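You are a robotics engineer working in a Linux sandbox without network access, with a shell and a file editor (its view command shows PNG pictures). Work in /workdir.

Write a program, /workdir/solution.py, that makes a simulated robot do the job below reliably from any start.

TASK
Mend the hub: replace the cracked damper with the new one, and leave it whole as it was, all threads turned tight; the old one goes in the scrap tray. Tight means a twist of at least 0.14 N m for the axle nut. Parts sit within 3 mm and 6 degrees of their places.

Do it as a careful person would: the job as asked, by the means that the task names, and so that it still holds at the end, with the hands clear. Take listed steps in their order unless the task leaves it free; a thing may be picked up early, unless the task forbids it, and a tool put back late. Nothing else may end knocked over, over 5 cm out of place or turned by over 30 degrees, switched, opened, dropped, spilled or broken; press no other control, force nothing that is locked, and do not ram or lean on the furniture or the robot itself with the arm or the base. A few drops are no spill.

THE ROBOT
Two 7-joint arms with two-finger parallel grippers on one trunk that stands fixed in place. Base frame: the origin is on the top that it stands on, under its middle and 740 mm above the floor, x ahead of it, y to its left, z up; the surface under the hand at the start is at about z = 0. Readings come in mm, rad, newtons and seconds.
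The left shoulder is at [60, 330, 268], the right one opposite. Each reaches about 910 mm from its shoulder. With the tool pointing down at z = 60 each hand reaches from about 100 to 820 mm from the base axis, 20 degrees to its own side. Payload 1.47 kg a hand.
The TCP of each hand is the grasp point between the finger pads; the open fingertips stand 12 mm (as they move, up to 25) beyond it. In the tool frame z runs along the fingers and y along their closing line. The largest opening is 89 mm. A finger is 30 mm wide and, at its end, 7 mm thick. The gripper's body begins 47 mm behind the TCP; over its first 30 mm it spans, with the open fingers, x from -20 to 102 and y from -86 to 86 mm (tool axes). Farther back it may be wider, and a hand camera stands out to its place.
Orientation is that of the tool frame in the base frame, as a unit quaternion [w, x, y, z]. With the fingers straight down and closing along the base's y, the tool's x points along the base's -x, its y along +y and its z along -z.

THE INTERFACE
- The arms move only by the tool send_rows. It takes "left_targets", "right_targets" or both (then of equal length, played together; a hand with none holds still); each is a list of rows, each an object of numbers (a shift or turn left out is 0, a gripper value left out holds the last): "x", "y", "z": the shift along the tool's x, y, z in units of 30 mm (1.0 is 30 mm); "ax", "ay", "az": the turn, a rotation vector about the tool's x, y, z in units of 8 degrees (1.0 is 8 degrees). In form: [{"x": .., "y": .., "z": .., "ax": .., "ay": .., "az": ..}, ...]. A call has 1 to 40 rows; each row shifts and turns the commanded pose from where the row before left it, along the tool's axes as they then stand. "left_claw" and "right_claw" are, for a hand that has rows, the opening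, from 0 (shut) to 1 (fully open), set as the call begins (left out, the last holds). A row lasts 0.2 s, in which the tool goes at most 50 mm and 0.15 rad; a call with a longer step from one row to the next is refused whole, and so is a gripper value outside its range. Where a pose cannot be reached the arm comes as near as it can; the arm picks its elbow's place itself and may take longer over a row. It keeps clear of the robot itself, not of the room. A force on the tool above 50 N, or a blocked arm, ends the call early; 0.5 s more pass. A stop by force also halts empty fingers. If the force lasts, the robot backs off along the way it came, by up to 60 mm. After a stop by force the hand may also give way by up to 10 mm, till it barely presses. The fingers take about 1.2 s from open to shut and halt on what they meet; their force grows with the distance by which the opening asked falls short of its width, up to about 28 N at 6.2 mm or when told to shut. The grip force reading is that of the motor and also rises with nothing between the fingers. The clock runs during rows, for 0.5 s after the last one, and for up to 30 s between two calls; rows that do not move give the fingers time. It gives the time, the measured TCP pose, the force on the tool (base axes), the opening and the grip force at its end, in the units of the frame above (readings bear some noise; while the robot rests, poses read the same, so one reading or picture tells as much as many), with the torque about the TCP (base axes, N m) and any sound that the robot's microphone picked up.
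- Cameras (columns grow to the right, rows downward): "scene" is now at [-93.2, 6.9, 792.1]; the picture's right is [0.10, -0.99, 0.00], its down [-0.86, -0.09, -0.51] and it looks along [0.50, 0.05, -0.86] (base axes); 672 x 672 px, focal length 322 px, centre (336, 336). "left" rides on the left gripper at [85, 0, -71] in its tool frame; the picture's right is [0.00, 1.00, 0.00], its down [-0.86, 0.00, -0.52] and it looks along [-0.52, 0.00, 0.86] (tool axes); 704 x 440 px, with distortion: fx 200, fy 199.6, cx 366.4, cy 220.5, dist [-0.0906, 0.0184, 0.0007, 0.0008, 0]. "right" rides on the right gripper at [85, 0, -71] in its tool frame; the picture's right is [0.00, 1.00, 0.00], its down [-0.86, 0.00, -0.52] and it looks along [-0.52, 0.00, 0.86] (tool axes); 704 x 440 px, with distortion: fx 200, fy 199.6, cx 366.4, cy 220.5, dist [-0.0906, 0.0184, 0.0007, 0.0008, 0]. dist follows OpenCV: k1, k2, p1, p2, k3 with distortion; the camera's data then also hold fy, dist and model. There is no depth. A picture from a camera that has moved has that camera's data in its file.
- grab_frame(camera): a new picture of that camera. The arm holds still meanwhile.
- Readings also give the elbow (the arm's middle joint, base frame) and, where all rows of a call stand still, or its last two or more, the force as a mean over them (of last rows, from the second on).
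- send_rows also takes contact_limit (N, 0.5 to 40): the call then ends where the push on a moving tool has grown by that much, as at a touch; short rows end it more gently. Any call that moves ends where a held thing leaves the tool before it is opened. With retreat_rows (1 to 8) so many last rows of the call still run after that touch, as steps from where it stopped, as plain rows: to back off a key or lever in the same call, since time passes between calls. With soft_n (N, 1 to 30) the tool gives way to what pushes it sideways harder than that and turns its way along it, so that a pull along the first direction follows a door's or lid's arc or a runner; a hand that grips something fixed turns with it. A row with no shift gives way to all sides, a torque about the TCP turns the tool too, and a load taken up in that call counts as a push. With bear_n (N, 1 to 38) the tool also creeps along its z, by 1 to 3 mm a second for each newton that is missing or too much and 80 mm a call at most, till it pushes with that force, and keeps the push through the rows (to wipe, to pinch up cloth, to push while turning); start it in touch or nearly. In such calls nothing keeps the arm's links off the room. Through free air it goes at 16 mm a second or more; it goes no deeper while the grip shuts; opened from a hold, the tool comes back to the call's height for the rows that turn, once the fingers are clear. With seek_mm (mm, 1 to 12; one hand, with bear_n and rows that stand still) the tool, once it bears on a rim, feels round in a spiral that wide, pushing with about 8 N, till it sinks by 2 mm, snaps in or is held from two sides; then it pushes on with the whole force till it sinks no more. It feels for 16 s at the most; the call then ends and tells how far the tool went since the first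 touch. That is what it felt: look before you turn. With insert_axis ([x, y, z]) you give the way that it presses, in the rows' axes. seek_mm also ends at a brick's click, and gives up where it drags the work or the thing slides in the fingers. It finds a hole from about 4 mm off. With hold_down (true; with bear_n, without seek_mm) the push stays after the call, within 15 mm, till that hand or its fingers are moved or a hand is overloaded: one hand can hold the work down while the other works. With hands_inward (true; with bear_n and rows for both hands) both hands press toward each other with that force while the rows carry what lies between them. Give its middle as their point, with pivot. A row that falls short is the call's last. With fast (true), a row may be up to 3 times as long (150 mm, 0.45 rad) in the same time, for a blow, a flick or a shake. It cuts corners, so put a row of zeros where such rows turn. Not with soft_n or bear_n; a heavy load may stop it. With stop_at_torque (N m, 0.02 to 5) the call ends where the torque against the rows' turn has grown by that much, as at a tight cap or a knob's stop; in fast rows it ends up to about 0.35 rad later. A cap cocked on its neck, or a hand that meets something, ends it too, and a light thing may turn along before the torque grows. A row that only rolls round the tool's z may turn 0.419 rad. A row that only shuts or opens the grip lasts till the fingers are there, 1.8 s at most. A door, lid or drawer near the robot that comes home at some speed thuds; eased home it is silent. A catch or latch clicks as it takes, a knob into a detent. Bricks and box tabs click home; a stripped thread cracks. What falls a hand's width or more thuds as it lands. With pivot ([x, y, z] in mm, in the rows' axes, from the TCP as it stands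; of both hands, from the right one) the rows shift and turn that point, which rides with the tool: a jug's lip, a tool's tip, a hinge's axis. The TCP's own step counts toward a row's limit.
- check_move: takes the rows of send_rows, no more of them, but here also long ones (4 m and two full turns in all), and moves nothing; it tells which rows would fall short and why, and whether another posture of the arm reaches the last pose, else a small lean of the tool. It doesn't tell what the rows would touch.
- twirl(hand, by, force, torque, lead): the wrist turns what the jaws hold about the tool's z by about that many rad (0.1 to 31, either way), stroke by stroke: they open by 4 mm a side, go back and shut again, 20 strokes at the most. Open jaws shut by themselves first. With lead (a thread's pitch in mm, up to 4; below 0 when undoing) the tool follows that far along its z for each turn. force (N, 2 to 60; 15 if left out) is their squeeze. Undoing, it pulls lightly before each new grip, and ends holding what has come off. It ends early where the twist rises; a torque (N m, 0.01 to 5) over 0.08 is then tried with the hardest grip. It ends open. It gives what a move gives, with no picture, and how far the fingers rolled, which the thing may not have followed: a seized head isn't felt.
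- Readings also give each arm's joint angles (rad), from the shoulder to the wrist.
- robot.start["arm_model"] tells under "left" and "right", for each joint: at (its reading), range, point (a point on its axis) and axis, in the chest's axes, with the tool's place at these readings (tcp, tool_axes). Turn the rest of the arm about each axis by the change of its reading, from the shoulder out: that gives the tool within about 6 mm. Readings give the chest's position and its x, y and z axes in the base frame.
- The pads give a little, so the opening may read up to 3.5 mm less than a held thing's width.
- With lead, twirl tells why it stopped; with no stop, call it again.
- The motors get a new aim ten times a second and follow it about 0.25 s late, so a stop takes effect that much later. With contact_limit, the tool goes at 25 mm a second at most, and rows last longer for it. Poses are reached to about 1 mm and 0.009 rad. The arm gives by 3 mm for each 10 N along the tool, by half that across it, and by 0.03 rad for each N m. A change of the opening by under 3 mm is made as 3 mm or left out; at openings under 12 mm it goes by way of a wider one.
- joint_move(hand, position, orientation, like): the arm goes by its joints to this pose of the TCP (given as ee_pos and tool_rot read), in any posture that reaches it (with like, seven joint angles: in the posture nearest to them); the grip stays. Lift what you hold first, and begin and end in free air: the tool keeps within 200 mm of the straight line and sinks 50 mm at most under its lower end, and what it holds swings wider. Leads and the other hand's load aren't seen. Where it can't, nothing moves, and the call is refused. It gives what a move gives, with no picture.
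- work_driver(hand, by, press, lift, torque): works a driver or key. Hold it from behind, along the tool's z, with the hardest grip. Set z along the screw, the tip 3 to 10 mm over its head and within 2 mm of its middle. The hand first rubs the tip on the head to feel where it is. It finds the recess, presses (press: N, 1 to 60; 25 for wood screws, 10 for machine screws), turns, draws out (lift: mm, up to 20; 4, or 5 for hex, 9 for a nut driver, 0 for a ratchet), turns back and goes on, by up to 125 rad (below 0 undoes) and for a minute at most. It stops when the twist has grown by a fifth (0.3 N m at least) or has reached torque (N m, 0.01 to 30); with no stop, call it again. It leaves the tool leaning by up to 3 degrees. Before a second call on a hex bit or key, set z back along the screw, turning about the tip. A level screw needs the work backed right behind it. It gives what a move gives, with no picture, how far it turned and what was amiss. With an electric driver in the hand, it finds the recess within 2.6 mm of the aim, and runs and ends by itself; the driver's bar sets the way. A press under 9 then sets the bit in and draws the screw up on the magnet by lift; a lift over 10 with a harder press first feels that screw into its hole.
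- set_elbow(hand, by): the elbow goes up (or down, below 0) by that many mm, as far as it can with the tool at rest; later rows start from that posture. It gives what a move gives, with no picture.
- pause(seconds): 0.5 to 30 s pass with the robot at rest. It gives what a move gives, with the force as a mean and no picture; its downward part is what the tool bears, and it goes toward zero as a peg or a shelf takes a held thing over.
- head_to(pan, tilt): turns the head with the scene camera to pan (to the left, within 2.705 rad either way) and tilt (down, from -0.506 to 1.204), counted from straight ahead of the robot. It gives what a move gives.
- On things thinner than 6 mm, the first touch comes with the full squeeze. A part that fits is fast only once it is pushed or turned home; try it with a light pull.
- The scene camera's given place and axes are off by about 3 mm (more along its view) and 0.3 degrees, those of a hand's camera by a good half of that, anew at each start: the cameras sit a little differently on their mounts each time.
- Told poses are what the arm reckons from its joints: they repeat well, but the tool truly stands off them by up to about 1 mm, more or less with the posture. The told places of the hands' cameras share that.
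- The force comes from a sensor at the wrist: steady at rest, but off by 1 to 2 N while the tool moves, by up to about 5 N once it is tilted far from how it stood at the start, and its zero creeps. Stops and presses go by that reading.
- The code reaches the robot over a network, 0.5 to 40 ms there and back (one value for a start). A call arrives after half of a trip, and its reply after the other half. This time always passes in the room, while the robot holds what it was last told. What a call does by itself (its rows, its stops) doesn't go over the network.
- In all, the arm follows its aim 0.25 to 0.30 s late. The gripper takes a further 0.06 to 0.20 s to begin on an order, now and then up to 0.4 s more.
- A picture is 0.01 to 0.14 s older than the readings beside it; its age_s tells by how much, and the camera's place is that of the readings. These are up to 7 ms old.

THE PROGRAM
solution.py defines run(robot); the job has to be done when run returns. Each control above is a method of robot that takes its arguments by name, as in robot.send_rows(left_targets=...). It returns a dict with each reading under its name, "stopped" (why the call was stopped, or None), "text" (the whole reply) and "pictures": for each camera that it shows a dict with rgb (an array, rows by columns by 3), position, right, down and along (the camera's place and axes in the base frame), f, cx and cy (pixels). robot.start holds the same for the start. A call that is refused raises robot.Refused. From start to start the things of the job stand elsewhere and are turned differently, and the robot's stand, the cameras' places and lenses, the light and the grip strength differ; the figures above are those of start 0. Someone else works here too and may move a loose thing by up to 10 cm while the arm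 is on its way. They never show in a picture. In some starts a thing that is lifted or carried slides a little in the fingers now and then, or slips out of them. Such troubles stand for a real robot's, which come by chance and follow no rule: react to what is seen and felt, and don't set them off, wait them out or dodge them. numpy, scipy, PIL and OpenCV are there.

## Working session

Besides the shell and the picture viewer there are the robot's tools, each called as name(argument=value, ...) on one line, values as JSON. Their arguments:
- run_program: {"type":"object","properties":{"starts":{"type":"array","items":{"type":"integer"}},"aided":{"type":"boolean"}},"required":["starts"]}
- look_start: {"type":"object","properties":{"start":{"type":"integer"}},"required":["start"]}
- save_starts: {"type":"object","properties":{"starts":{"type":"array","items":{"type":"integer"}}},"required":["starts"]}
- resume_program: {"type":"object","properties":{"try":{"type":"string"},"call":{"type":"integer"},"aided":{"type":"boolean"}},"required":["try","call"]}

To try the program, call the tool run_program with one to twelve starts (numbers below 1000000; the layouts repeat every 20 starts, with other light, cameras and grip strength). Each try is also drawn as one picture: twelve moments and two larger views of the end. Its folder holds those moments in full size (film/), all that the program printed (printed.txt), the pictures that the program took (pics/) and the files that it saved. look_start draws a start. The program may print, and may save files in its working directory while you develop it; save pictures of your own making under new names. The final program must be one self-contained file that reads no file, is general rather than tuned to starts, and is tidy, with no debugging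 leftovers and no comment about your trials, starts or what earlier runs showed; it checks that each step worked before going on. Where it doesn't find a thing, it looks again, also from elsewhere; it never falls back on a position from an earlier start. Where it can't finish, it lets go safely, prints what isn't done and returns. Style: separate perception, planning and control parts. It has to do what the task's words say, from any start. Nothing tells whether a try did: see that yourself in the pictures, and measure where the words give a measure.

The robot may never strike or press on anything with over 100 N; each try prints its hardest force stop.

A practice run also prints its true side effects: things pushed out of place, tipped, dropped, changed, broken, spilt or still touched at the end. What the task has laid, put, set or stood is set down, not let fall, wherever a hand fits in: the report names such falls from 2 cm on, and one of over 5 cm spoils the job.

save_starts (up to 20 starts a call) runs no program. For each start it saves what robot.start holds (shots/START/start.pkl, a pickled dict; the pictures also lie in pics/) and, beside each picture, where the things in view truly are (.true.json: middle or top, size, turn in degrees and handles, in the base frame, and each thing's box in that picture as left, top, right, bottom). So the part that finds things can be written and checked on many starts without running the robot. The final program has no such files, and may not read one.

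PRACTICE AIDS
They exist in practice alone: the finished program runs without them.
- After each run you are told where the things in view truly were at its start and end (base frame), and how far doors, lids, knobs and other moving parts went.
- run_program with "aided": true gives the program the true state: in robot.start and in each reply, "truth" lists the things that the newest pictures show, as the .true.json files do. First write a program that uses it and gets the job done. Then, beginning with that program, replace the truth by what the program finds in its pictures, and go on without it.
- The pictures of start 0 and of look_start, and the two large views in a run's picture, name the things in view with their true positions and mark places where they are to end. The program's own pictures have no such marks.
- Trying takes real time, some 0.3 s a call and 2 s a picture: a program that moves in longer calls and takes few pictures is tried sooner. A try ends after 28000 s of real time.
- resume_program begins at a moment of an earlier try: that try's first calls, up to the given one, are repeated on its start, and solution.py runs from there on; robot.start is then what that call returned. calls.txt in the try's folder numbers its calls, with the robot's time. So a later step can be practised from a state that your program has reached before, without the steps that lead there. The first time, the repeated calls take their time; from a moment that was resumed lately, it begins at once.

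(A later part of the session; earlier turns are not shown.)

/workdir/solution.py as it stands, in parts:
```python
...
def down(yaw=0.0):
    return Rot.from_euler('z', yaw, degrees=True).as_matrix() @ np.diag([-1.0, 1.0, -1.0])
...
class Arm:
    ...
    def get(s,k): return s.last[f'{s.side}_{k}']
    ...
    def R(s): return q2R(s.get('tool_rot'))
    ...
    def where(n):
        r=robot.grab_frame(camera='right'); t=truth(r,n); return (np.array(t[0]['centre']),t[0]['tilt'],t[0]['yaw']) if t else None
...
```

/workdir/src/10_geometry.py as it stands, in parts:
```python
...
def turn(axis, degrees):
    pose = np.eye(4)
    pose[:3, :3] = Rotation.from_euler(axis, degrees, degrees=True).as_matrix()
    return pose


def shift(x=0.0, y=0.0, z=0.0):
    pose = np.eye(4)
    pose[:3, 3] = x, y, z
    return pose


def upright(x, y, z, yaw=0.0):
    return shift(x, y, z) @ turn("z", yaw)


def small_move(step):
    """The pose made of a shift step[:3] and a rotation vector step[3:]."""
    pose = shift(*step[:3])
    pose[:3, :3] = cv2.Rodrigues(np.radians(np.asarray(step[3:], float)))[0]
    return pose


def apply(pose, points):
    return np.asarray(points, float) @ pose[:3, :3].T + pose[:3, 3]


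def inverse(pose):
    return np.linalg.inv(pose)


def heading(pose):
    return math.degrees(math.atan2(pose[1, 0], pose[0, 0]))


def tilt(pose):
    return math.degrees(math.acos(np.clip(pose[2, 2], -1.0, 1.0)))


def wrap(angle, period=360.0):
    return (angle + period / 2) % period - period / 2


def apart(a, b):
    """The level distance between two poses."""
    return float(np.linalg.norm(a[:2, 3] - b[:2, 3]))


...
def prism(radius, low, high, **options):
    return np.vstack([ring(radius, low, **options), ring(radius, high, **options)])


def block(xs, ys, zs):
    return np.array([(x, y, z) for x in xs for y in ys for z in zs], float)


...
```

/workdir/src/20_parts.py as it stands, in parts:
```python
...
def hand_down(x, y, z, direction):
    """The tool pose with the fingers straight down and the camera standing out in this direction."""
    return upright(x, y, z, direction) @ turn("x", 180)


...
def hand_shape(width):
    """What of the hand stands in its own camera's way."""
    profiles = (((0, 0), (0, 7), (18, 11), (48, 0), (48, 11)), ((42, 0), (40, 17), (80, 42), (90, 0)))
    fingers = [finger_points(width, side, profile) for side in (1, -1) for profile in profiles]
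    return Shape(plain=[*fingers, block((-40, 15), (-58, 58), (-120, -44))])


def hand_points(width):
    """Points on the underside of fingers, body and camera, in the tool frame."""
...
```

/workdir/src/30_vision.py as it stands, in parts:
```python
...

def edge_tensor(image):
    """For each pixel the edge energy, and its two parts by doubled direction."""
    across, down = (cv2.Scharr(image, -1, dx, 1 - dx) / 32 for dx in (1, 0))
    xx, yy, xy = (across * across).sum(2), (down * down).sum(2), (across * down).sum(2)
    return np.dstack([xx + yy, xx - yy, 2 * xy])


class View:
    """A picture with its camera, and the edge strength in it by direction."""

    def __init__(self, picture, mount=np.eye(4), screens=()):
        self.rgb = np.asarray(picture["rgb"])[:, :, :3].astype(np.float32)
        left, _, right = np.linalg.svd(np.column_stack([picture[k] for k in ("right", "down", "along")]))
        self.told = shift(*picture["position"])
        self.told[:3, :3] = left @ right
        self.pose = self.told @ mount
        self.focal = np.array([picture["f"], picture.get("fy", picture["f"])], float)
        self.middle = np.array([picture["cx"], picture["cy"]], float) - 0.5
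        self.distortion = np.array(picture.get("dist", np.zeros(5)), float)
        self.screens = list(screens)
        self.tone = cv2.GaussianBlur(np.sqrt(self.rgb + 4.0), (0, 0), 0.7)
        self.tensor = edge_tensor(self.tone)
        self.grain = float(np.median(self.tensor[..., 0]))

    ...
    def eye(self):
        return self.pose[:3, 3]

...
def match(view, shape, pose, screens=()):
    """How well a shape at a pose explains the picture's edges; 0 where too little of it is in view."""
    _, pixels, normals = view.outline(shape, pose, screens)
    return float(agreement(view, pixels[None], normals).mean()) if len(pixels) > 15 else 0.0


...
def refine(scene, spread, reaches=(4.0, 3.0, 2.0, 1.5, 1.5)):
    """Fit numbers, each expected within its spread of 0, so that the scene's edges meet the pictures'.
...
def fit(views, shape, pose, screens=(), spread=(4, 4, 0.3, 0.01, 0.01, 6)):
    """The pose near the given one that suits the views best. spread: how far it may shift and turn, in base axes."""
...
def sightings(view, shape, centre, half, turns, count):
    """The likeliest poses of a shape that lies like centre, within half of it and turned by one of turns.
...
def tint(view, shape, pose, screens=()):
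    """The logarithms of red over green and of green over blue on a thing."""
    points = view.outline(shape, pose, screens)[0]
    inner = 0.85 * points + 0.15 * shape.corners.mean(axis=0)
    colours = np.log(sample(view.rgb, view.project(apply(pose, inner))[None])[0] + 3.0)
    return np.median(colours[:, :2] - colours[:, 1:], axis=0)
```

```bash
cd /workdir && python3 - <<'E'
s=open('/workdir/src/30_vision.py').read()
s=s.replace('''    def __init__(self, picture, mount=np.eye(4), screens=()):''','''    def __init__(self, picture, bias=np.eye(4), mount=np.eye(4), screens=()):''').replace("self.pose = self.told @ mount\n","self.pose = bias @ self.told @ mount\n")
s+='''

def has_colour(view, part, pose, screens=()):
    red, yellow = tint(view, part.shape, pose, screens)
    return {"red": red > 0.5, "brass": yellow > 0.35, "tan": red + yellow > 0.35, "grey": red + yellow < 0.35}[part.colour]


def find(view, part, centre, half, screens=(), count=6):
    """The pose of a part that lies like centre and within half of it, or None if the view shows none."""
    if part is CARRIER:
        guesses = [fit([view], BOSS, guess, screens) for guess in sightings(view, BOSS, centre, half, [0], count)]
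        guesses = [max((guess @ turn("z", angle) for angle in np.arange(-45, 45, 1.5)),
                       key=lambda pose: match(view, part.shape, pose, screens)) for guess in guesses]
    else:
        turns = np.arange(-part.period / 2, part.period / 2, 6) if part.period else [0]
        guesses = sightings(view, part.shape, centre, half, turns, count)
    poses = [fit([view], part.shape, guess, screens) for guess in guesses]
    rated = [(match(view, part.shape, pose, screens), pose) for pose in poses]
    rated = [(score, pose) for score, pose in rated if score > GOOD_MATCH and has_colour(view, part, pose, screens)]
    return max(rated, key=lambda entry: entry[0])[1] if rated else None


def calibrate(views, carrier, screens):
    """From views of the sprocket all round: the camera's error on its mount, and the sprocket's pose."""
    def scene(numbers):
        return [(view, shift(*numbers[10 + 3 * i:13 + 3 * i]) @ view.told @ small_move(numbers[:6]),
                 CARRIER.shape, carrier @ upright(*numbers[6:10]), screens) for i, view in enumerate(views)]

    numbers = refine(scene, [2, 2, 2, 0.2, 0.2, 0.2, 5, 5, 0.3, 2] + [0.1] * 3 * len(views), (5, 4, 3, 2, 1.5, 1.5))
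    return small_move(numbers[:6]), carrier @ upright(*numbers[6:10])


def held_pose(view, part, expected, screens):
    """Where a part that was at expected now hangs in the fingers, or None if the view does not show it."""
    spread = (1.5, 1.5, 3, 1.5, 1.5, 1.5)
    poses = [fit([view], part.shape, raised(expected, -slide), screens, spread) for slide in (0, 3, 6, 9, 12)]
    scores = [match(view, part.shape, pose, screens) - 0.01 * k for k, pose in enumerate(poses)]
    return poses[int(np.argmax(scores))] if max(scores) > FAIR_MATCH else None


def cracked_pocket(view, hub):
    """The pocket whose damper is tan and not black, or None if none stands out."""
    warmth = [tint(view, NEW_DAMPER.shape, hub @ pocket, [(FIXTURE, hub)]).sum() for pocket in POCKETS]
    order = np.argsort(warmth)
    return hub @ POCKETS[order[-1]] if warmth[order[-1]] - warmth[order[-2]] > 0.2 else None
'''
s=s.replace('''def edge_tensor(image):''','''GOOD_MATCH, FAIR_MATCH = 0.42, 0.3


def edge_tensor(image):''')
open('/workdir/src/30_vision.py','w').write(s)
s=open('/workdir/src/10_geometry.py').read()
s=s.replace('''def small_move(''','''def raised(pose, height):
    return shift(z=height) @ pose


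def small_move(''')
open('/workdir/src/10_geometry.py','w').write(s)
E
cat > src/40_planning.py <<'E'


# ======================================================================================
# Planning
# ======================================================================================

NEAREST, FARTHEST, MOST_TWIST = 140.0, 705.0, 165.0
PARKING = {NUT: (140, -105), COLLAR: (75, -150), CARRIER: (125, -240)}


class Obstacle:
    """All the room under some points: their level outline, up to the highest of them."""

    def __init__(self, points, passable=True):
        self.sides = ConvexHull(points[:, :2]).equations
        self.top = float(points[:, 2].max())
        self.passable = passable

    def distances(self, points):
        return (points[:, :2] @ self.sides[:, :2].T + self.sides[:, 2]).max(axis=1)

    def gap(self, points):
        """The room left by the points. Height counts fourfold, as the hand feels its way down."""
        return float(np.maximum(self.distances(points), 4 * (points[:, 2] - self.top)).min())


def obstacles_of(shape, pose):
    return [Obstacle(apply(pose, hull.points)) for hull in shape.hulls]


class Bench:
    """What is known of the bench: where the hub stands, and where each thing was last seen."""

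    def __init__(self, hub, shoulders):
        self.hub = hub
        self.places = {part: self.seat(part) for part in (NUT, WASHER, COLLAR, CARRIER)}
        self.places[REST] = hub @ REST_PLACE
        self.dampers = [hub @ pocket for pocket in POCKETS]
        beyond = (block((BOARD_X[1] + 10, 500), (-500, 0), (0, 270)), block((-150, 300), (BOARD_Y[1], 700), (0, 150)))
        self.surroundings = [Obstacle(apply(hub, points)) for points in beyond]
        self.surroundings += [Obstacle(prism(radius, 0, top, centre=centre), passable=False) for centre, radius, top
                              in [((10, 0), 55, 600), *((shoulder[:2], 63, 330) for shoulder in shoulders)]]

    def seat(self, part):
        return raised(self.hub, part.seat)

    def on_axle(self, pose):
        return apart(pose, self.hub) < 4 and pose[2, 3] > 85

    def things(self, without=()):
        """The shape and pose of the hub and of all that lies on and around it."""
        return [(FIXTURE, self.hub), *((NEW_DAMPER.shape, pose) for pose in self.dampers),
                *((part.shape, pose) for part, pose in self.places.items() if part not in without)]

    def obstacles(self, without=()):
        return self.surroundings + [found for thing in self.things(without) for found in obstacles_of(*thing)]

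    def free_spot(self, part, wish, room=25.0):
        """The place on the board nearest to wish (hub frame) with that much room round the part."""
        edge = part.radius + 10
        spots = block(np.arange(BOARD_X[0] + edge, BOARD_X[1] - edge, 5), np.arange(BOARD_Y[0] + edge, BOARD_Y[1] - edge, 5),
                      (BOARD_TOP,))
        gaps = np.min([obstacle.distances(apply(self.hub, spots)) for obstacle in self.obstacles([part])], axis=0)
        cost = np.linalg.norm(spots[:, :2] - wish, axis=1) + 30 * np.maximum(part.radius + room - gaps, 0)
        return self.hub @ shift(*spots[cost.argmin()])


def all_round(pose, step=30):
    return [pose @ turn("z", angle) for angle in range(0, 360, step)]


def bearing(shoulder, pose):
    return math.degrees(math.atan2(pose[1, 3] - shoulder[1], pose[0, 3] - shoulder[0]))


def awkwardness(shoulder, tool, widths, obstacles):
    """How tight a tool pose is for the arm and among the obstacles; infinite if it cannot be had."""
    reach = float(np.linalg.norm(tool[:2, 3] - shoulder[:2]))
    twist = abs(wrap(heading(tool) - bearing(shoulder, tool)))
    margins = [(FARTHEST - reach) / 4, (reach - NEAREST) / 4, (MOST_TWIST - twist) / 2]
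    if min(margins) > 0:
        points = apply(tool, np.vstack([hand_points(width) for width in widths]))
        margins += [obstacle.gap(points) for obstacle in obstacles]
    if min(margins) <= 0:
        return math.inf
    return float(np.exp(-np.array(margins) / 6).sum()) + twist / 3000 + reach / 5000


@dataclass
class Plan:
    hand: "Hand"
    grip: Grip
    goal: np.ndarray
    cost: float


def plan_carry(hands, grips, start, goals, obstacles):
    """The easiest hand, grip and goal with which to take a thing from start to one of the goals, or None."""
    plans = []
    for hand in hands:
        for grip in grips:
            def cost(pose):
                return awkwardness(hand.shoulder, pose @ grip.tool, (grip.width, grip.opening), obstacles)

            first = cost(start)
            if first < math.inf:
                plans += [Plan(hand, grip, goal, first + cost(goal) + abs(wrap(heading(goal) - heading(start))) / 3000)
                          for goal in goals]
    return min((plan for plan in plans if plan.cost < math.inf), key=lambda plan: plan.cost, default=None)


def route(hand, goal, points, obstacles):
    """Tool poses up, across and down to the goal that keep the points (tool frame) over the obstacles.

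    The hand turns the way round that keeps its last joint within its range.
    """
    start = hand.aim
    swing = wrap(bearing(hand.shoulder, goal) - bearing(hand.shoulder, start))
    spin = wrap(hand.twist + heading(goal) - heading(start) - swing) - hand.twist + swing

    def level(share, height):
        return hand_down(*(start[:2, 3] + share * (goal[:2, 3] - start[:2, 3])), height, heading(start) + share * spin)

    swept = np.vstack([apply(level(share, 0.0), points) for share in np.linspace(0, 1, 25)])
    height = BOARD_TOP + 25 - swept[:, 2].min()
    for obstacle in obstacles:
        near = obstacle.distances(swept) < 15
        if obstacle.passable and near.any():
            height = max(height, obstacle.top + 15 - swept[near, 2].min())
    first, last = max(start[2, 3], height), max(goal[2, 3], height)
    shares = np.linspace(0, 1, math.ceil(abs(spin) / 150) + 2)[1:-1]
    return ([raised(start, first - start[2, 3])], [*(level(share, first + share * (last - first)) for share in shares),
                                                  raised(goal, last - goal[2, 3])], [goal])
E
cat > src/50_control.py <<'E'


# ======================================================================================
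# Control
# ======================================================================================

class Mishap(Exception):
    """A step went wrong in a way that another try may put right."""


class Stuck(Exception):
    """The job cannot go on."""


class Link:
    """The robot, with its newest readings."""

    def __init__(self, robot):
        self.robot = robot
        self.readings = dict(robot.start)

    def call(self, control, **arguments):
        """Runs a control, and returns why it stopped or None."""
        try:
            self.readings.update(getattr(self.robot, control)(**arguments))
        except self.robot.Refused as refusal:
            raise Mishap(f"the robot refused a call: {refusal}") from refusal
        return self.readings["stopped"]


@dataclass
class Load:
    """A part in the fingers, with its pose in the tool frame."""
    part: Part
    grip: Grip
    pose: np.ndarray


def rows_between(start, goal, pace):
    """The rows of a straight move in steps of at most pace."""
    whole = inverse(start) @ goal
    rotation = np.degrees(cv2.Rodrigues(whole[:3, :3])[0].ravel())
    count = math.ceil(max(np.linalg.norm(whole[:3, 3]) / pace, np.linalg.norm(rotation) / 8.0) - 1e-3)
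    steps = [small_move([0, 0, 0, *rotation * k / count])[:3, :3].T @ whole[:3, 3] / count for k in range(count)]
    return [dict(zip(("x", "y", "z", "ax", "ay", "az"), np.r_[step / 30.0, rotation / count / 8.0].tolist()))
            for step in steps]


class Hand:
    """One arm with its gripper and camera."""

    FULL_OPENING = 89.0

    def __init__(self, link, side):
        self.link, self.side = link, side
        model = link.readings["arm_model"][side]
        self.shoulder = np.add(model["point"][0], link.readings["chest position"])
        self.roll_sense = -np.sign(np.dot(model["axis"][6], model["tool_axes"][2]))
        self.bias, self.mount = np.eye(4), np.eye(4)
        self.load = None
        self.aim = self.pose

    def reading(self, name):
        return np.array(self.link.readings[f"{self.side}_{name}"], float)

    @property
    def pose(self):
        pose = shift(*self.reading("ee_pos"))
        pose[:3, :3] = Rotation.from_quat(np.roll(self.reading("tool_rot"), -1)).as_matrix()
        return self.bias @ pose

    @property
    def width(self):
        return float(self.reading("gripper_width"))

    @property
    def twist(self):
        """How far the last joint has turned the hand to the left, seen from above."""
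        return self.roll_sense * math.degrees(self.reading("joint angles")[6])

    @property
    def rest_pose(self):
        outward = np.sign(self.shoulder[1])
        return hand_down(self.shoulder[0] + 260, self.shoulder[1] + 70 * outward, 330, -45 * outward)

    def correct(self, bias, mount):
        self.aim = bias @ inverse(self.bias) @ self.aim
        self.bias, self.mount = bias, mount

    def look(self):
        picture = self.link.robot.grab_frame(camera=self.side)["pictures"][self.side]
        return View(picture, self.bias, self.mount, [(hand_shape(self.width), self.pose)])

    def send(self, rows, opening=None, **options):
        if opening is not None:
            options[f"{self.side}_claw"] = min(opening / self.FULL_OPENING, 1.0)
        return self.link.call("send_rows", **{f"{self.side}_targets": rows}, **options)

    def move(self, *legs, pace=45.0, opening=None, **options):
        """Goes through each leg's poses, with a halt after each leg. Returns whether a touch stopped it."""
        rows, goal = [], self.aim
        for leg in legs:
            before = len(rows)
            for pose in leg if isinstance(leg, list) else [leg]:
                rows, goal = rows + rows_between(goal, pose, pace), pose
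            rows += [{}] * (len(rows) > before)
        rows, stopped = rows[:-1] or [{}], None
        while rows and not stopped:
            rows, stopped = rows[40:], self.send(rows[:40], opening, **options)
        missed = inverse(goal) @ self.pose
        error = np.r_[missed[:3, 3], np.degrees(cv2.Rodrigues(missed[:3, :3])[0].ravel())]
        arrived = not stopped and np.abs(error).max() < 6
        self.aim = goal @ small_move(0.25 * error) if arrived else self.pose
        self.check_load()
        if not arrived and not (stopped and "contact_limit" in options):
            raise Mishap(f"the {self.side} hand did not get to its goal: {stopped or 'out of reach'}")
        return bool(stopped)

    def check_load(self):
        if self.load and self.width < 0.6 * self.load.grip.width:
            name, self.load = self.load.part.name, None
            raise Mishap(f"the {name} slipped out of the fingers")

    def set_opening(self, opening):
        self.send([{}], opening)

    def twirl(self, by, torque):
        stopped = self.link.call("twirl", hand=self.side, by=by, force=30, torque=torque,
                                 lead=math.copysign(THREAD_PITCH, by))
        self.aim = self.pose
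        return stopped or ""
E
cat > src/60_job.py <<'E'


HOVER = 45.0
TIGHT_TORQUE = 0.25


class Job:
    """The steps of the repair. Each one checks its result and tries again where it can."""

    def __init__(self, robot):
        link = Link(robot)
        self.hands = [Hand(link, side) for side in ("right", "left")]
        self.bench = None
        self.pocket = None

    def steps(self):
        return [("find the hub", self.survey),
                ("take off the nut", lambda: self.park(NUT)),
                ("take off the washer", lambda: self.park(WASHER)),
                ("take off the collar", lambda: self.park(COLLAR)),
                ("take off the sprocket carrier", lambda: self.park(CARRIER)),
                ("put the cracked damper in the tray", self.scrap),
                ("fit the new damper", lambda: self.bring(NEW_DAMPER, lambda: [self.pocket])),
                ("refit the sprocket carrier", lambda: self.bring(CARRIER, lambda: [self.bench.seat(CARRIER)])),
                ("refit the collar", lambda: self.bring(COLLAR, lambda: all_round(self.bench.seat(COLLAR)))),
                ("refit the washer", lambda: self.bring(WASHER, lambda: all_round(self.bench.seat(WASHER)))),
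                ("refit the nut", lambda: self.bring(NUT, lambda: all_round(raised(self.bench.seat(NUT), 7.5)))),
                ("tighten the nut", self.tighten)]

    # ---- moving about

    def travel(self, hand, goal, opening=None, without=()):
        """Takes a hand to a pose over all that is in the way, after the other hand has made room."""
        for other in self.hands:
            if other is not hand and apart(other.pose, other.rest_pose) > 30 and apart(goal, hand.rest_pose) > 30:
                self.travel(other, other.rest_pose)
        points = np.vstack([hand_points(width) for width in (hand.width, opening or hand.width)])
        if hand.load:
            points = np.vstack([points, apply(hand.load.pose, hand.load.part.shape.corners[::3])])
        obstacles = self.bench.obstacles(without) if self.bench else []
        hand.move(*route(hand, goal, points, obstacles), pace=32.0 if hand.load else 45.0, opening=opening)

    def withdraw(self):
        for hand in self.hands:
            self.travel(hand, hand.rest_pose)

    # ---- looking

    def survey(self):
        carrier = self.find_sprocket()
        self.bench = Bench(raised(carrier, -carrier[2, 3]), [hand.shoulder for hand in self.hands])
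        for hand in reversed(self.hands):
            views, facing = [], bearing(hand.shoulder, carrier)
            for turned, back, height in ((0, 0, 300), (110, 0, 215), (0, 85, 215), (-110, 0, 215), (0, 0, 215)):
                self.travel(hand, hand_down(*carrier[:2, 3], height, facing + turned) @ shift(-back), hand.FULL_OPENING)
                views.append(hand.look())
            screens = self.bench.things([CARRIER])
            mount, seen = calibrate(views, carrier, screens)
            if min(match(view, CARRIER.shape, seen, screens) for view in views) < FAIR_MATCH:
                raise Stuck(f"the {hand.side} camera does not show the sprocket clearly")
            if hand is self.hands[-1]:
                carrier = upright(*seen[:2, 3], CARRIER.seat, heading(seen))
                self.bench = Bench(raised(carrier, -CARRIER.seat), [hand.shoulder for hand in self.hands])
            hand.correct(shift(*(carrier - seen)[:3, 3]), mount)

    def find_sprocket(self):
        right, left = self.hands
        for hand, y in ((right, None), (left, None), (right, -130), (right, -330), (left, 100), (left, 300)):
            if y is not None:
                self.travel(hand, hand_down(300, y, 340, bearing(hand.shoulder, shift(300, y))))
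            pose = find(hand.look(), CARRIER, shift(330, hand.pose[1, 3] / 2, CARRIER.seat), 330)
            if pose is not None:
                return upright(*pose[:3, 3], wrap(heading(pose), 90))
        raise Stuck("the hub is not to be seen")

    def search(self, part, near):
        """Looks for a part from above, first round near and then over all the board."""
        spots = [self.bench.hub @ shift(x, y) for x in (-20, 160) for y in (-300, -120, 120, 300)]
        for spot in [near, *sorted(spots, key=lambda spot: apart(spot, near))]:
            hand = self.hands[0] if (inverse(self.bench.hub) @ spot)[1, 3] < 0 else self.hands[1]
            poses = [hand_down(*spot[:2, 3], 225, direction) @ shift(-40) for direction in range(0, 360, 30)]
            obstacles = self.bench.obstacles()
            self.travel(hand, min(poses, key=lambda pose: awkwardness(hand.shoulder, pose, [89], obstacles)), 89)
            pose = find(hand.look(), part, upright(*spot[:2, 3], BOARD_TOP), 220, self.bench.things([part]), count=10)
            if pose is not None:
                self.bench.places[part] = pose
                return
        raise Stuck(f"the {part.name} is not to be seen")

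    def see_again(self, hand, part, reach=14.0):
        """Looks whether a part is about where it was, and notes where. Returns how far it was off, or None."""
        expected = self.bench.places[part]
        pose = find(hand.look(), part, expected, reach, self.bench.things([part]), count=3)
        if pose is None:
            return None
        if not part.period:
            pose = upright(*pose[:3, 3], heading(expected))
        self.bench.places[part] = pose
        return max(apart(pose, expected), abs(wrap(heading(pose) - heading(expected))))

    # ---- taking and putting

    def bring(self, part, goals):
        """Takes a part from wherever it is to one of the poses that goals() lists."""
        for _ in range(6):
            try:
                plan = self.take(part, goals)
                self.put(plan.hand, plan.goal)
                return
            except Mishap as mishap:
                print(f"Trying again: {mishap}.")
                self.recover(part)
        raise Stuck(f"the {part.name} could not be put in its place")

    def recover(self, part):
        raise Stuck("no recovery")

    def approach(self, part, goals):
        """Brings a hand over a part, ready to take it. Returns the plan."""
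        for _ in range(5):
            start = self.bench.places[part]
            plan = plan_carry(self.hands, part.grips, start, goals(), self.bench.obstacles([part]))
            if plan is None:
                raise Stuck(f"there is no room to take the {part.name}")
            self.travel(plan.hand, raised(start @ plan.grip.tool, HOVER), plan.grip.opening)
            off = self.see_again(plan.hand, part)
            if off is None:
                self.search(part, self.bench.places.pop(part))
            elif off < 8:
                return plan
        raise Mishap(f"the {part.name} does not stay in its place")

    def reach_down(self, hand, part, grip):
        pose = self.bench.places[part]
        if self.bench.on_axle(pose):
            pose = self.bench.places[part] = upright(*self.bench.hub[:2, 3], pose[2, 3], heading(pose))
        tool = pose @ grip.tool
        hand.move(raised(tool, HOVER - 8))
        hand.move(tool, pace=5, contact_limit=6)
        if hand.pose[2, 3] > tool[2, 3] + 2.5:
            hand.move(raised(tool, HOVER))
            raise Mishap(f"the fingers met something on the way down to the {part.name}")

    def take(self, part, goals):
        plan = self.approach(part, goals)
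        hand, grip = plan.hand, plan.grip
        self.reach_down(hand, part, grip)
        start = self.bench.places[part]
        if part is NUT and self.bench.on_axle(start):
            self.unscrew(hand)
            held = inverse(grip.tool)
        else:
            hand.set_opening(0)
            held = inverse(hand.pose) @ start
            held[1, 3] = 0.0
        if abs(hand.width - grip.width) > 3.5:
            hand.set_opening(grip.opening)
            hand.move(raised(hand.aim, HOVER))
            raise Mishap(f"the fingers did not close well on the {part.name}")
        hand.load = Load(part, grip, held)
        self.bench.places.pop(part)
        hand.move(raised(hand.aim, self.entry(start) + 12), pace=8)
        return plan

    def entry(self, pose):
        """How far above a place a part is still caught in it."""
        return AXLE_TOP - pose[2, 3] if self.bench.on_axle(pose) else 25.0 if pose[2, 3] > BOARD_TOP + 1 else 5.0

    def put(self, hand, goal):
        load = hand.load
        part, above = load.part, self.entry(goal) + 16
        self.travel(hand, raised(goal, above) @ inverse(load.pose))
        view = hand.look()
        pose = held_pose(view, part, hand.pose @ load.pose, self.bench.things())
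        if pose is not None:
            load.pose = inverse(hand.pose) @ pose
        if part is WASHER and not self.bench.on_axle(goal):
            rest = find(view, REST, self.bench.places[REST], 10, [(part.shape, hand.pose @ load.pose)], count=3)
            if rest is not None:
                goal = shift(*(rest - self.bench.places[REST])[:2, 3]) @ goal
                self.bench.places[REST] = rest
        tool = goal @ inverse(load.pose)
        for nudge in ((0, 0, 0), (0, 1, 0), (0, -1, 0), (1.5, 0, 0), (-1.5, 0, 0), (0, 0, 2), (0, 0, -2)):
            aim = goal @ upright(nudge[0], nudge[1], 0, nudge[2]) @ inverse(load.pose)
            hand.move(raised(aim, above - 10))
            hand.move(raised(aim, -5), pace=3, contact_limit=part.weight + 4)
            if hand.pose[2, 3] < tool[2, 3] + 4:
                break
            hand.move(raised(hand.aim, tool[2, 3] + above - 10 - hand.aim[2, 3]), pace=8)
        else:
            raise Mishap(f"the {part.name} does not go into its place")
        hand.load = None
        hand.set_opening(load.grip.opening)
        self.bench.places[part] = goal
        hand.move(raised(hand.aim, HOVER), pace=15)
        self.see_again(hand, part)

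    def park(self, part):
        if part is WASHER:
            self.bring(part, lambda: all_round(raised(self.bench.places[REST], REST.height)))
        else:
            self.bring(part, lambda: all_round(self.bench.free_spot(part, PARKING[part]), 30 if part is not CARRIER else 360))

    def scrap(self):
        hand, hub = self.hands[1], self.bench.hub
        self.search(TRAY, hub @ shift(70, 280))
        self.search(NEW_DAMPER, hub @ shift(20, 170))
        for back in (85, 40):
            self.travel(hand, hand_down(*hub[:2, 3], 225, bearing(hand.shoulder, hub)) @ shift(-back), 89)
            self.pocket = cracked_pocket(hand.look(), hub)
            if self.pocket is not None:
                break
        else:
            raise Stuck("no damper looks cracked")
        self.bench.dampers = [pose for pose in self.bench.dampers if apart(pose, self.pocket) > 1]
        self.bench.places[OLD_DAMPER] = self.pocket
        self.bring(OLD_DAMPER, lambda: [self.bench.places[TRAY] @ upright(0, 0, TRAY_FLOOR, angle) @ shift(-4)
                                        for angle in (90, 270)])

    # ---- the nut

    def square_up(self, hand):
        """With open fingers: back onto the axle's line, and round by whole flats to give the wrist room."""
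        hand.set_opening(NUT.grips[0].opening)
        hand.move([hand_down(*self.bench.hub[:2, 3], hand.pose[2, 3], heading(hand.pose) - share * 60 * round(hand.twist / 60))
                   for share in (0.5, 1.0)])

    def unscrew(self, hand):
        for _ in range(8):
            if "come off" in hand.twirl(-12.0, 1.0):
                return
            self.square_up(hand)
        raise Stuck("the nut does not come off")

    def tighten(self):
        plan = self.approach(NUT, lambda: [self.bench.places[NUT]])
        hand = plan.hand
        self.reach_down(hand, NUT, plan.grip)
        for _ in range(8):
            if "torque asked" in hand.twirl(14.0, TIGHT_TORQUE):
                break
            self.square_up(hand)
        hand.set_opening(plan.grip.opening)
        hand.move(raised(hand.aim, HOVER), pace=15)
        self.bench.places[NUT] = self.bench.seat(NUT)
        self.see_again(hand, NUT)


def run(robot):
    job = Job(robot)
    steps = job.steps()
    try:
        while steps:
            steps[0][1]()
            steps.pop(0)
    except (Mishap, Stuck) as trouble:
        print(f"Stopped: {trouble}. Not done: {'; '.join(name for name, _ in steps)}.")
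    job.withdraw()
E
cat > dev/debug.py <<'E'


# ---------------- development logging (not part of the final file)
import pickle as _pickle, builtins as _b, time as _time, traceback as _tb
_LOG = open('log.txt', 'w'); _S = {'n': 0, 'link': None, 'truth': []}
_TN = {'axle nut': 'axle nut', 'washer': 'axle washer', 'collar': 'axle collar', 'sprocket carrier': 'sprocket carrier',
       'new damper': 'damper', 'cracked damper': 'cracked damper', 'scrap tray': 'scrap tray'}
def _log(*a):
    c = _S['link'].readings['clock'] if _S['link'] else 0
    _b.print(f'[{c:.0f}]', *a, file=_LOG); _LOG.flush()
def print(*a):
    _b.print(*a); _log('PRINT', *a)
def _ps(p): return 'None' if p is None else f'({p[0,3]:.1f},{p[1,3]:.1f},{p[2,3]:.1f} h{heading(p):.1f} t{min(tilt(p),180-tilt(p)):.1f})'
def _truth(part, near):
    ts = [t for t in _S['truth'] if t['name'] == _TN.get(part.name) and 'centre' in t]
    if not ts: return ''
    t = min(ts, key=lambda t: np.linalg.norm(np.array(t['centre']) - near[:3, 3]))
    return f"TRUE {t['centre'][0]:.0f},{t['centre'][1]:.0f},{t['foot_top_z'][0]:.0f} h{t['yaw']:.0f} t{t['tilt']}"
_call0 = Link.call
def _call(self, control, **a):
    _S['link'] = self; r = _call0(self, control, **a); R = self.readings
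    side = a.get('hand') or ('left' if 'left_targets' in a else 'right')
    extra = [l for l in R['text'].split('\n') if not l.startswith(('left_', 'right_', 'chest', 'head', 'clock', 'stopped in row', 'stops so far', 'left joints', 'right joints', 'truth'))]
    q = Rotation.from_quat(np.roll(R[side + '_tool_rot'], -1)).as_matrix(); p = shift(*R[side + '_ee_pos']); p[:3, :3] = q
    _log('   .', control[:5], side[0], len(a.get(side + '_targets', [])), {k: v for k, v in a.items() if 'targets' not in k and k != 'hand'} or '', _ps(p), 'F', R[side + '_contact_force'], 'Tz', R[side + '_torque'][2],
         'w', R[side + '_gripper_width'], 'j7', round(R[side + '_joint angles'][6], 1), 'elb', [round(v) for v in R[side + '_elbow']], ('STOP ' + r[:90]) if r else '', [e[:100] for e in extra] or '')
    return r
Link.call = _call
def _look(self):
    r = self.link.robot.grab_frame(camera=self.side); pic = r['pictures'][self.side]; _S['n'] += 1; _S['truth'] = r.get('truth', [])
    _pickle.dump(dict(picture=pic, bias=self.bias, mount=self.mount, width=self.width, tool=self.pose, truth=_S['truth'], side=self.side,
                      load=self.load and (self.load.part.name, self.load.pose)), open(f"v{_S['n']:03d}.pkl", 'wb'))
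    _log('look', _S['n'], self.side, _ps(self.pose))
    return View(pic, self.bias, self.mount, [(hand_shape(self.width), self.pose)])
Hand.look = _look
_find0 = find
def find(view, part, centre, half, screens=(), **k):
    p = _find0(view, part, centre, half, screens, **k)
    _log('find', part.name, 'near', _ps(centre), half, '->', _ps(p), '' if p is None else f'm {match(view, part.shape, p, screens):.2f} tint {tint(view, part.shape, p, screens).round(2)}', _truth(part, centre if p is None else p))
    return p
_held0 = held_pose
def held_pose(view, part, expected, screens):
    p = _held0(view, part, expected, screens)
    _log('held', part.name, 'exp', _ps(expected), '->', _ps(p), '' if p is None else f'm {match(view, part.shape, p, screens):.2f}', _truth(part, expected))
    return p
_cal0 = calibrate
def calibrate(views, carrier, screens):
    m, p = _cal0(views, carrier, screens)
    _log('calib', m[:3, 3].round(2), np.degrees(cv2.Rodrigues(m[:3, :3])[0].ravel()).round(2), _ps(p), [round(match(v, CARRIER.shape, p, screens), 2) for v in views], _truth(CARRIER, p))
    return m, p
_plan0 = plan_carry
def plan_carry(hands, grips, start, goals, obstacles):
    p = _plan0(hands, grips, start, goals, obstacles)
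    _log('plan', _ps(start), None if p is None else (p.hand.side, _ps(start @ p.grip.tool), _ps(p.goal @ p.grip.tool), round(p.cost, 2)))
    return p
_steps0 = Job.steps
def _steps(self):
    return [(n, (lambda n=n, f=f: (_log('=====', n), f()))) for n, f in _steps0(self)]
Job.steps = _steps
_run0 = run
def run(robot):
    t = _time.time()
    try: _run0(robot)
    except BaseException:
        _log(_tb.format_exc()); raise
    finally: _log('real seconds', round(_time.time() - t))
E
cat > dev/build.sh <<'E'
cd /workdir && cat src/*.py "$@" > solution.py && python3 -c "import ast;ast.parse(open('solution.py').read())" && wc -l solution.py
E
cat >> dev/debug_rec.py <<'E'
def _recover(self, part):
    for hand in self.hands:
        if apart(hand.pose, hand.rest_pose) > 30:
            hand.link.call('pause', seconds=2); hand.look(); _log('after mishap', _truth(part, hand.pose))
            hand.move(raised(hand.aim, max(0, 280 - hand.aim[2, 3]))); hand.look(); _log('after mishap', _truth(part, hand.pose))
    raise Stuck('no recovery')
Job.recover = _recover
E
sh dev/build.sh dev/debug.py dev/debug_rec.py
```

```text
1103 solution.py
```

```bash
cd /workdir && ls src dev/debug* && cat dev/debug_rec.py && sh dev/build.sh dev/debug.py dev/debug_rec.py && python3 -c "
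import os; os.chdir('/tmp'); exec(open('/workdir/solution.py').read()); print('ok')"; cat dev/show.sh
```

```text
dev/debug.py
dev/debug_rec.py

src:
10_geometry.py
20_parts.py
30_vision.py
40_planning.py
50_control.py
60_job.py
def _recover(self, part):
    for hand in self.hands:
        if apart(hand.pose, hand.rest_pose) > 30:
            hand.link.call('pause', seconds=2); hand.look(); _log('after mishap', _truth(part, hand.pose))
            hand.move(raised(hand.aim, max(0, 280 - hand.aim[2, 3]))); hand.look(); _log('after mishap', _truth(part, hand.pose))
    raise Stuck('no recovery')
Job.recover = _recover
1103 solution.py
ok
R=${1:-$(ls -d /workdir/runs/*|tail -1)}; echo $R; sed -e 's/stopped in row.*/CONTACT/' -e 's/ t [-0-9.,]* F/ F/' -e 's/j7 [-0-9.]*//' $R/log.txt | cut -c1-200; tail -1 $R/calls.txt
```

run_program(starts=[0], aided=true)

```text
start 0: the program ran to its end; ended at 437 s after 168 calls; force stops 0; side effects: hub collar is still touched; picture: runs/011_start0/film.png
truly, at the start (base frame, mm): damper middle [343.0, 78.0, 24.0], turned -132.0 degrees; sprocket carrier middle [284.0, -105.0, 119.0], turned -90.0 degrees; axle collar middle [284.0, -105.0, 156.0], turned -90.0 degrees; axle washer middle [284.0, -105.0, 166.0], turned -90.0 degrees; axle nut middle [284.0, -105.0, 174.0], turned -90.0 degrees; scrap tray top [372.0, 225.0, 16.0], turned -90.0 degrees; scrap tray middle [372.0, 225.0, 26.0], turned -90.0 degrees; wheel hub middle [284.0, -105.0, 98.0], turned -90.0 degrees; hub board middle [352.0, -105.0, 10.0], turned -90.0 degrees; blue work t-shirt middle [318.0, 443.0, 43.0], its own corners (two of the hem, then the upper outer ends) [[434.0, 409.0, 2.0], [364.0, 551.0, 2.0], [314.0, 521.0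, 9.0], [343.0, 401.0, 1.0]], the middle of its top edge [251.0, 547.0, 5.0], 12% lying open
truly, at the end (base frame, mm): damper middle [255.0, -133.0, 100.0], turned -135.0 degrees; sprocket carrier middle [285.0, -105.0, 119.0], turned -90.0 degrees; axle collar middle [320.0, -398.0, 309.0], turned -67.0 degrees; axle washer middle [333.0, -435.0, 20.0], turned -120.0 degrees; axle nut middle [425.0, -205.0, 19.0], turned -150.0 degrees; cracked damper middle [374.0, 229.0, 28.0], turned -90.0 degrees; scrap tray top [372.0, 225.0, 16.0], turned -90.0 degrees; blue work t-shirt middle [318.0, 443.0, 43.0], its own corners (two of the hem, then the upper outer ends) [[434.0, 409.0, 2.0], [364.0, 551.0, 2.0], [314.0, 521.0, 9.0], [343.0, 401.0, 1.0]], the middle of its top edge [251.0, 547.0, 5.0], 12% lying open; scrap tray middle [372.0, 225.0, 26.0], turned -90.0 degrees; hub leaflet middle [642.0, -336.0, 133.0], turned -91.0 degrees; wheel hub middle [284.0, -105.0, 98.0], turned -90.0 degrees; yellow bullet plug middle [224.0, 666.0, 6.0], turned -180.0 degrees; hub board middle [352.0, -105.0, 10.0], turned -90.0 degrees; green bullet plug middle [260.0, 696.0, 6.0], turned -180.0 degrees
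Trying again: the collar does not go into its place.
Stopped: no recovery. Not done: refit the collar; refit the washer; refit the nut; tighten the nut.
```

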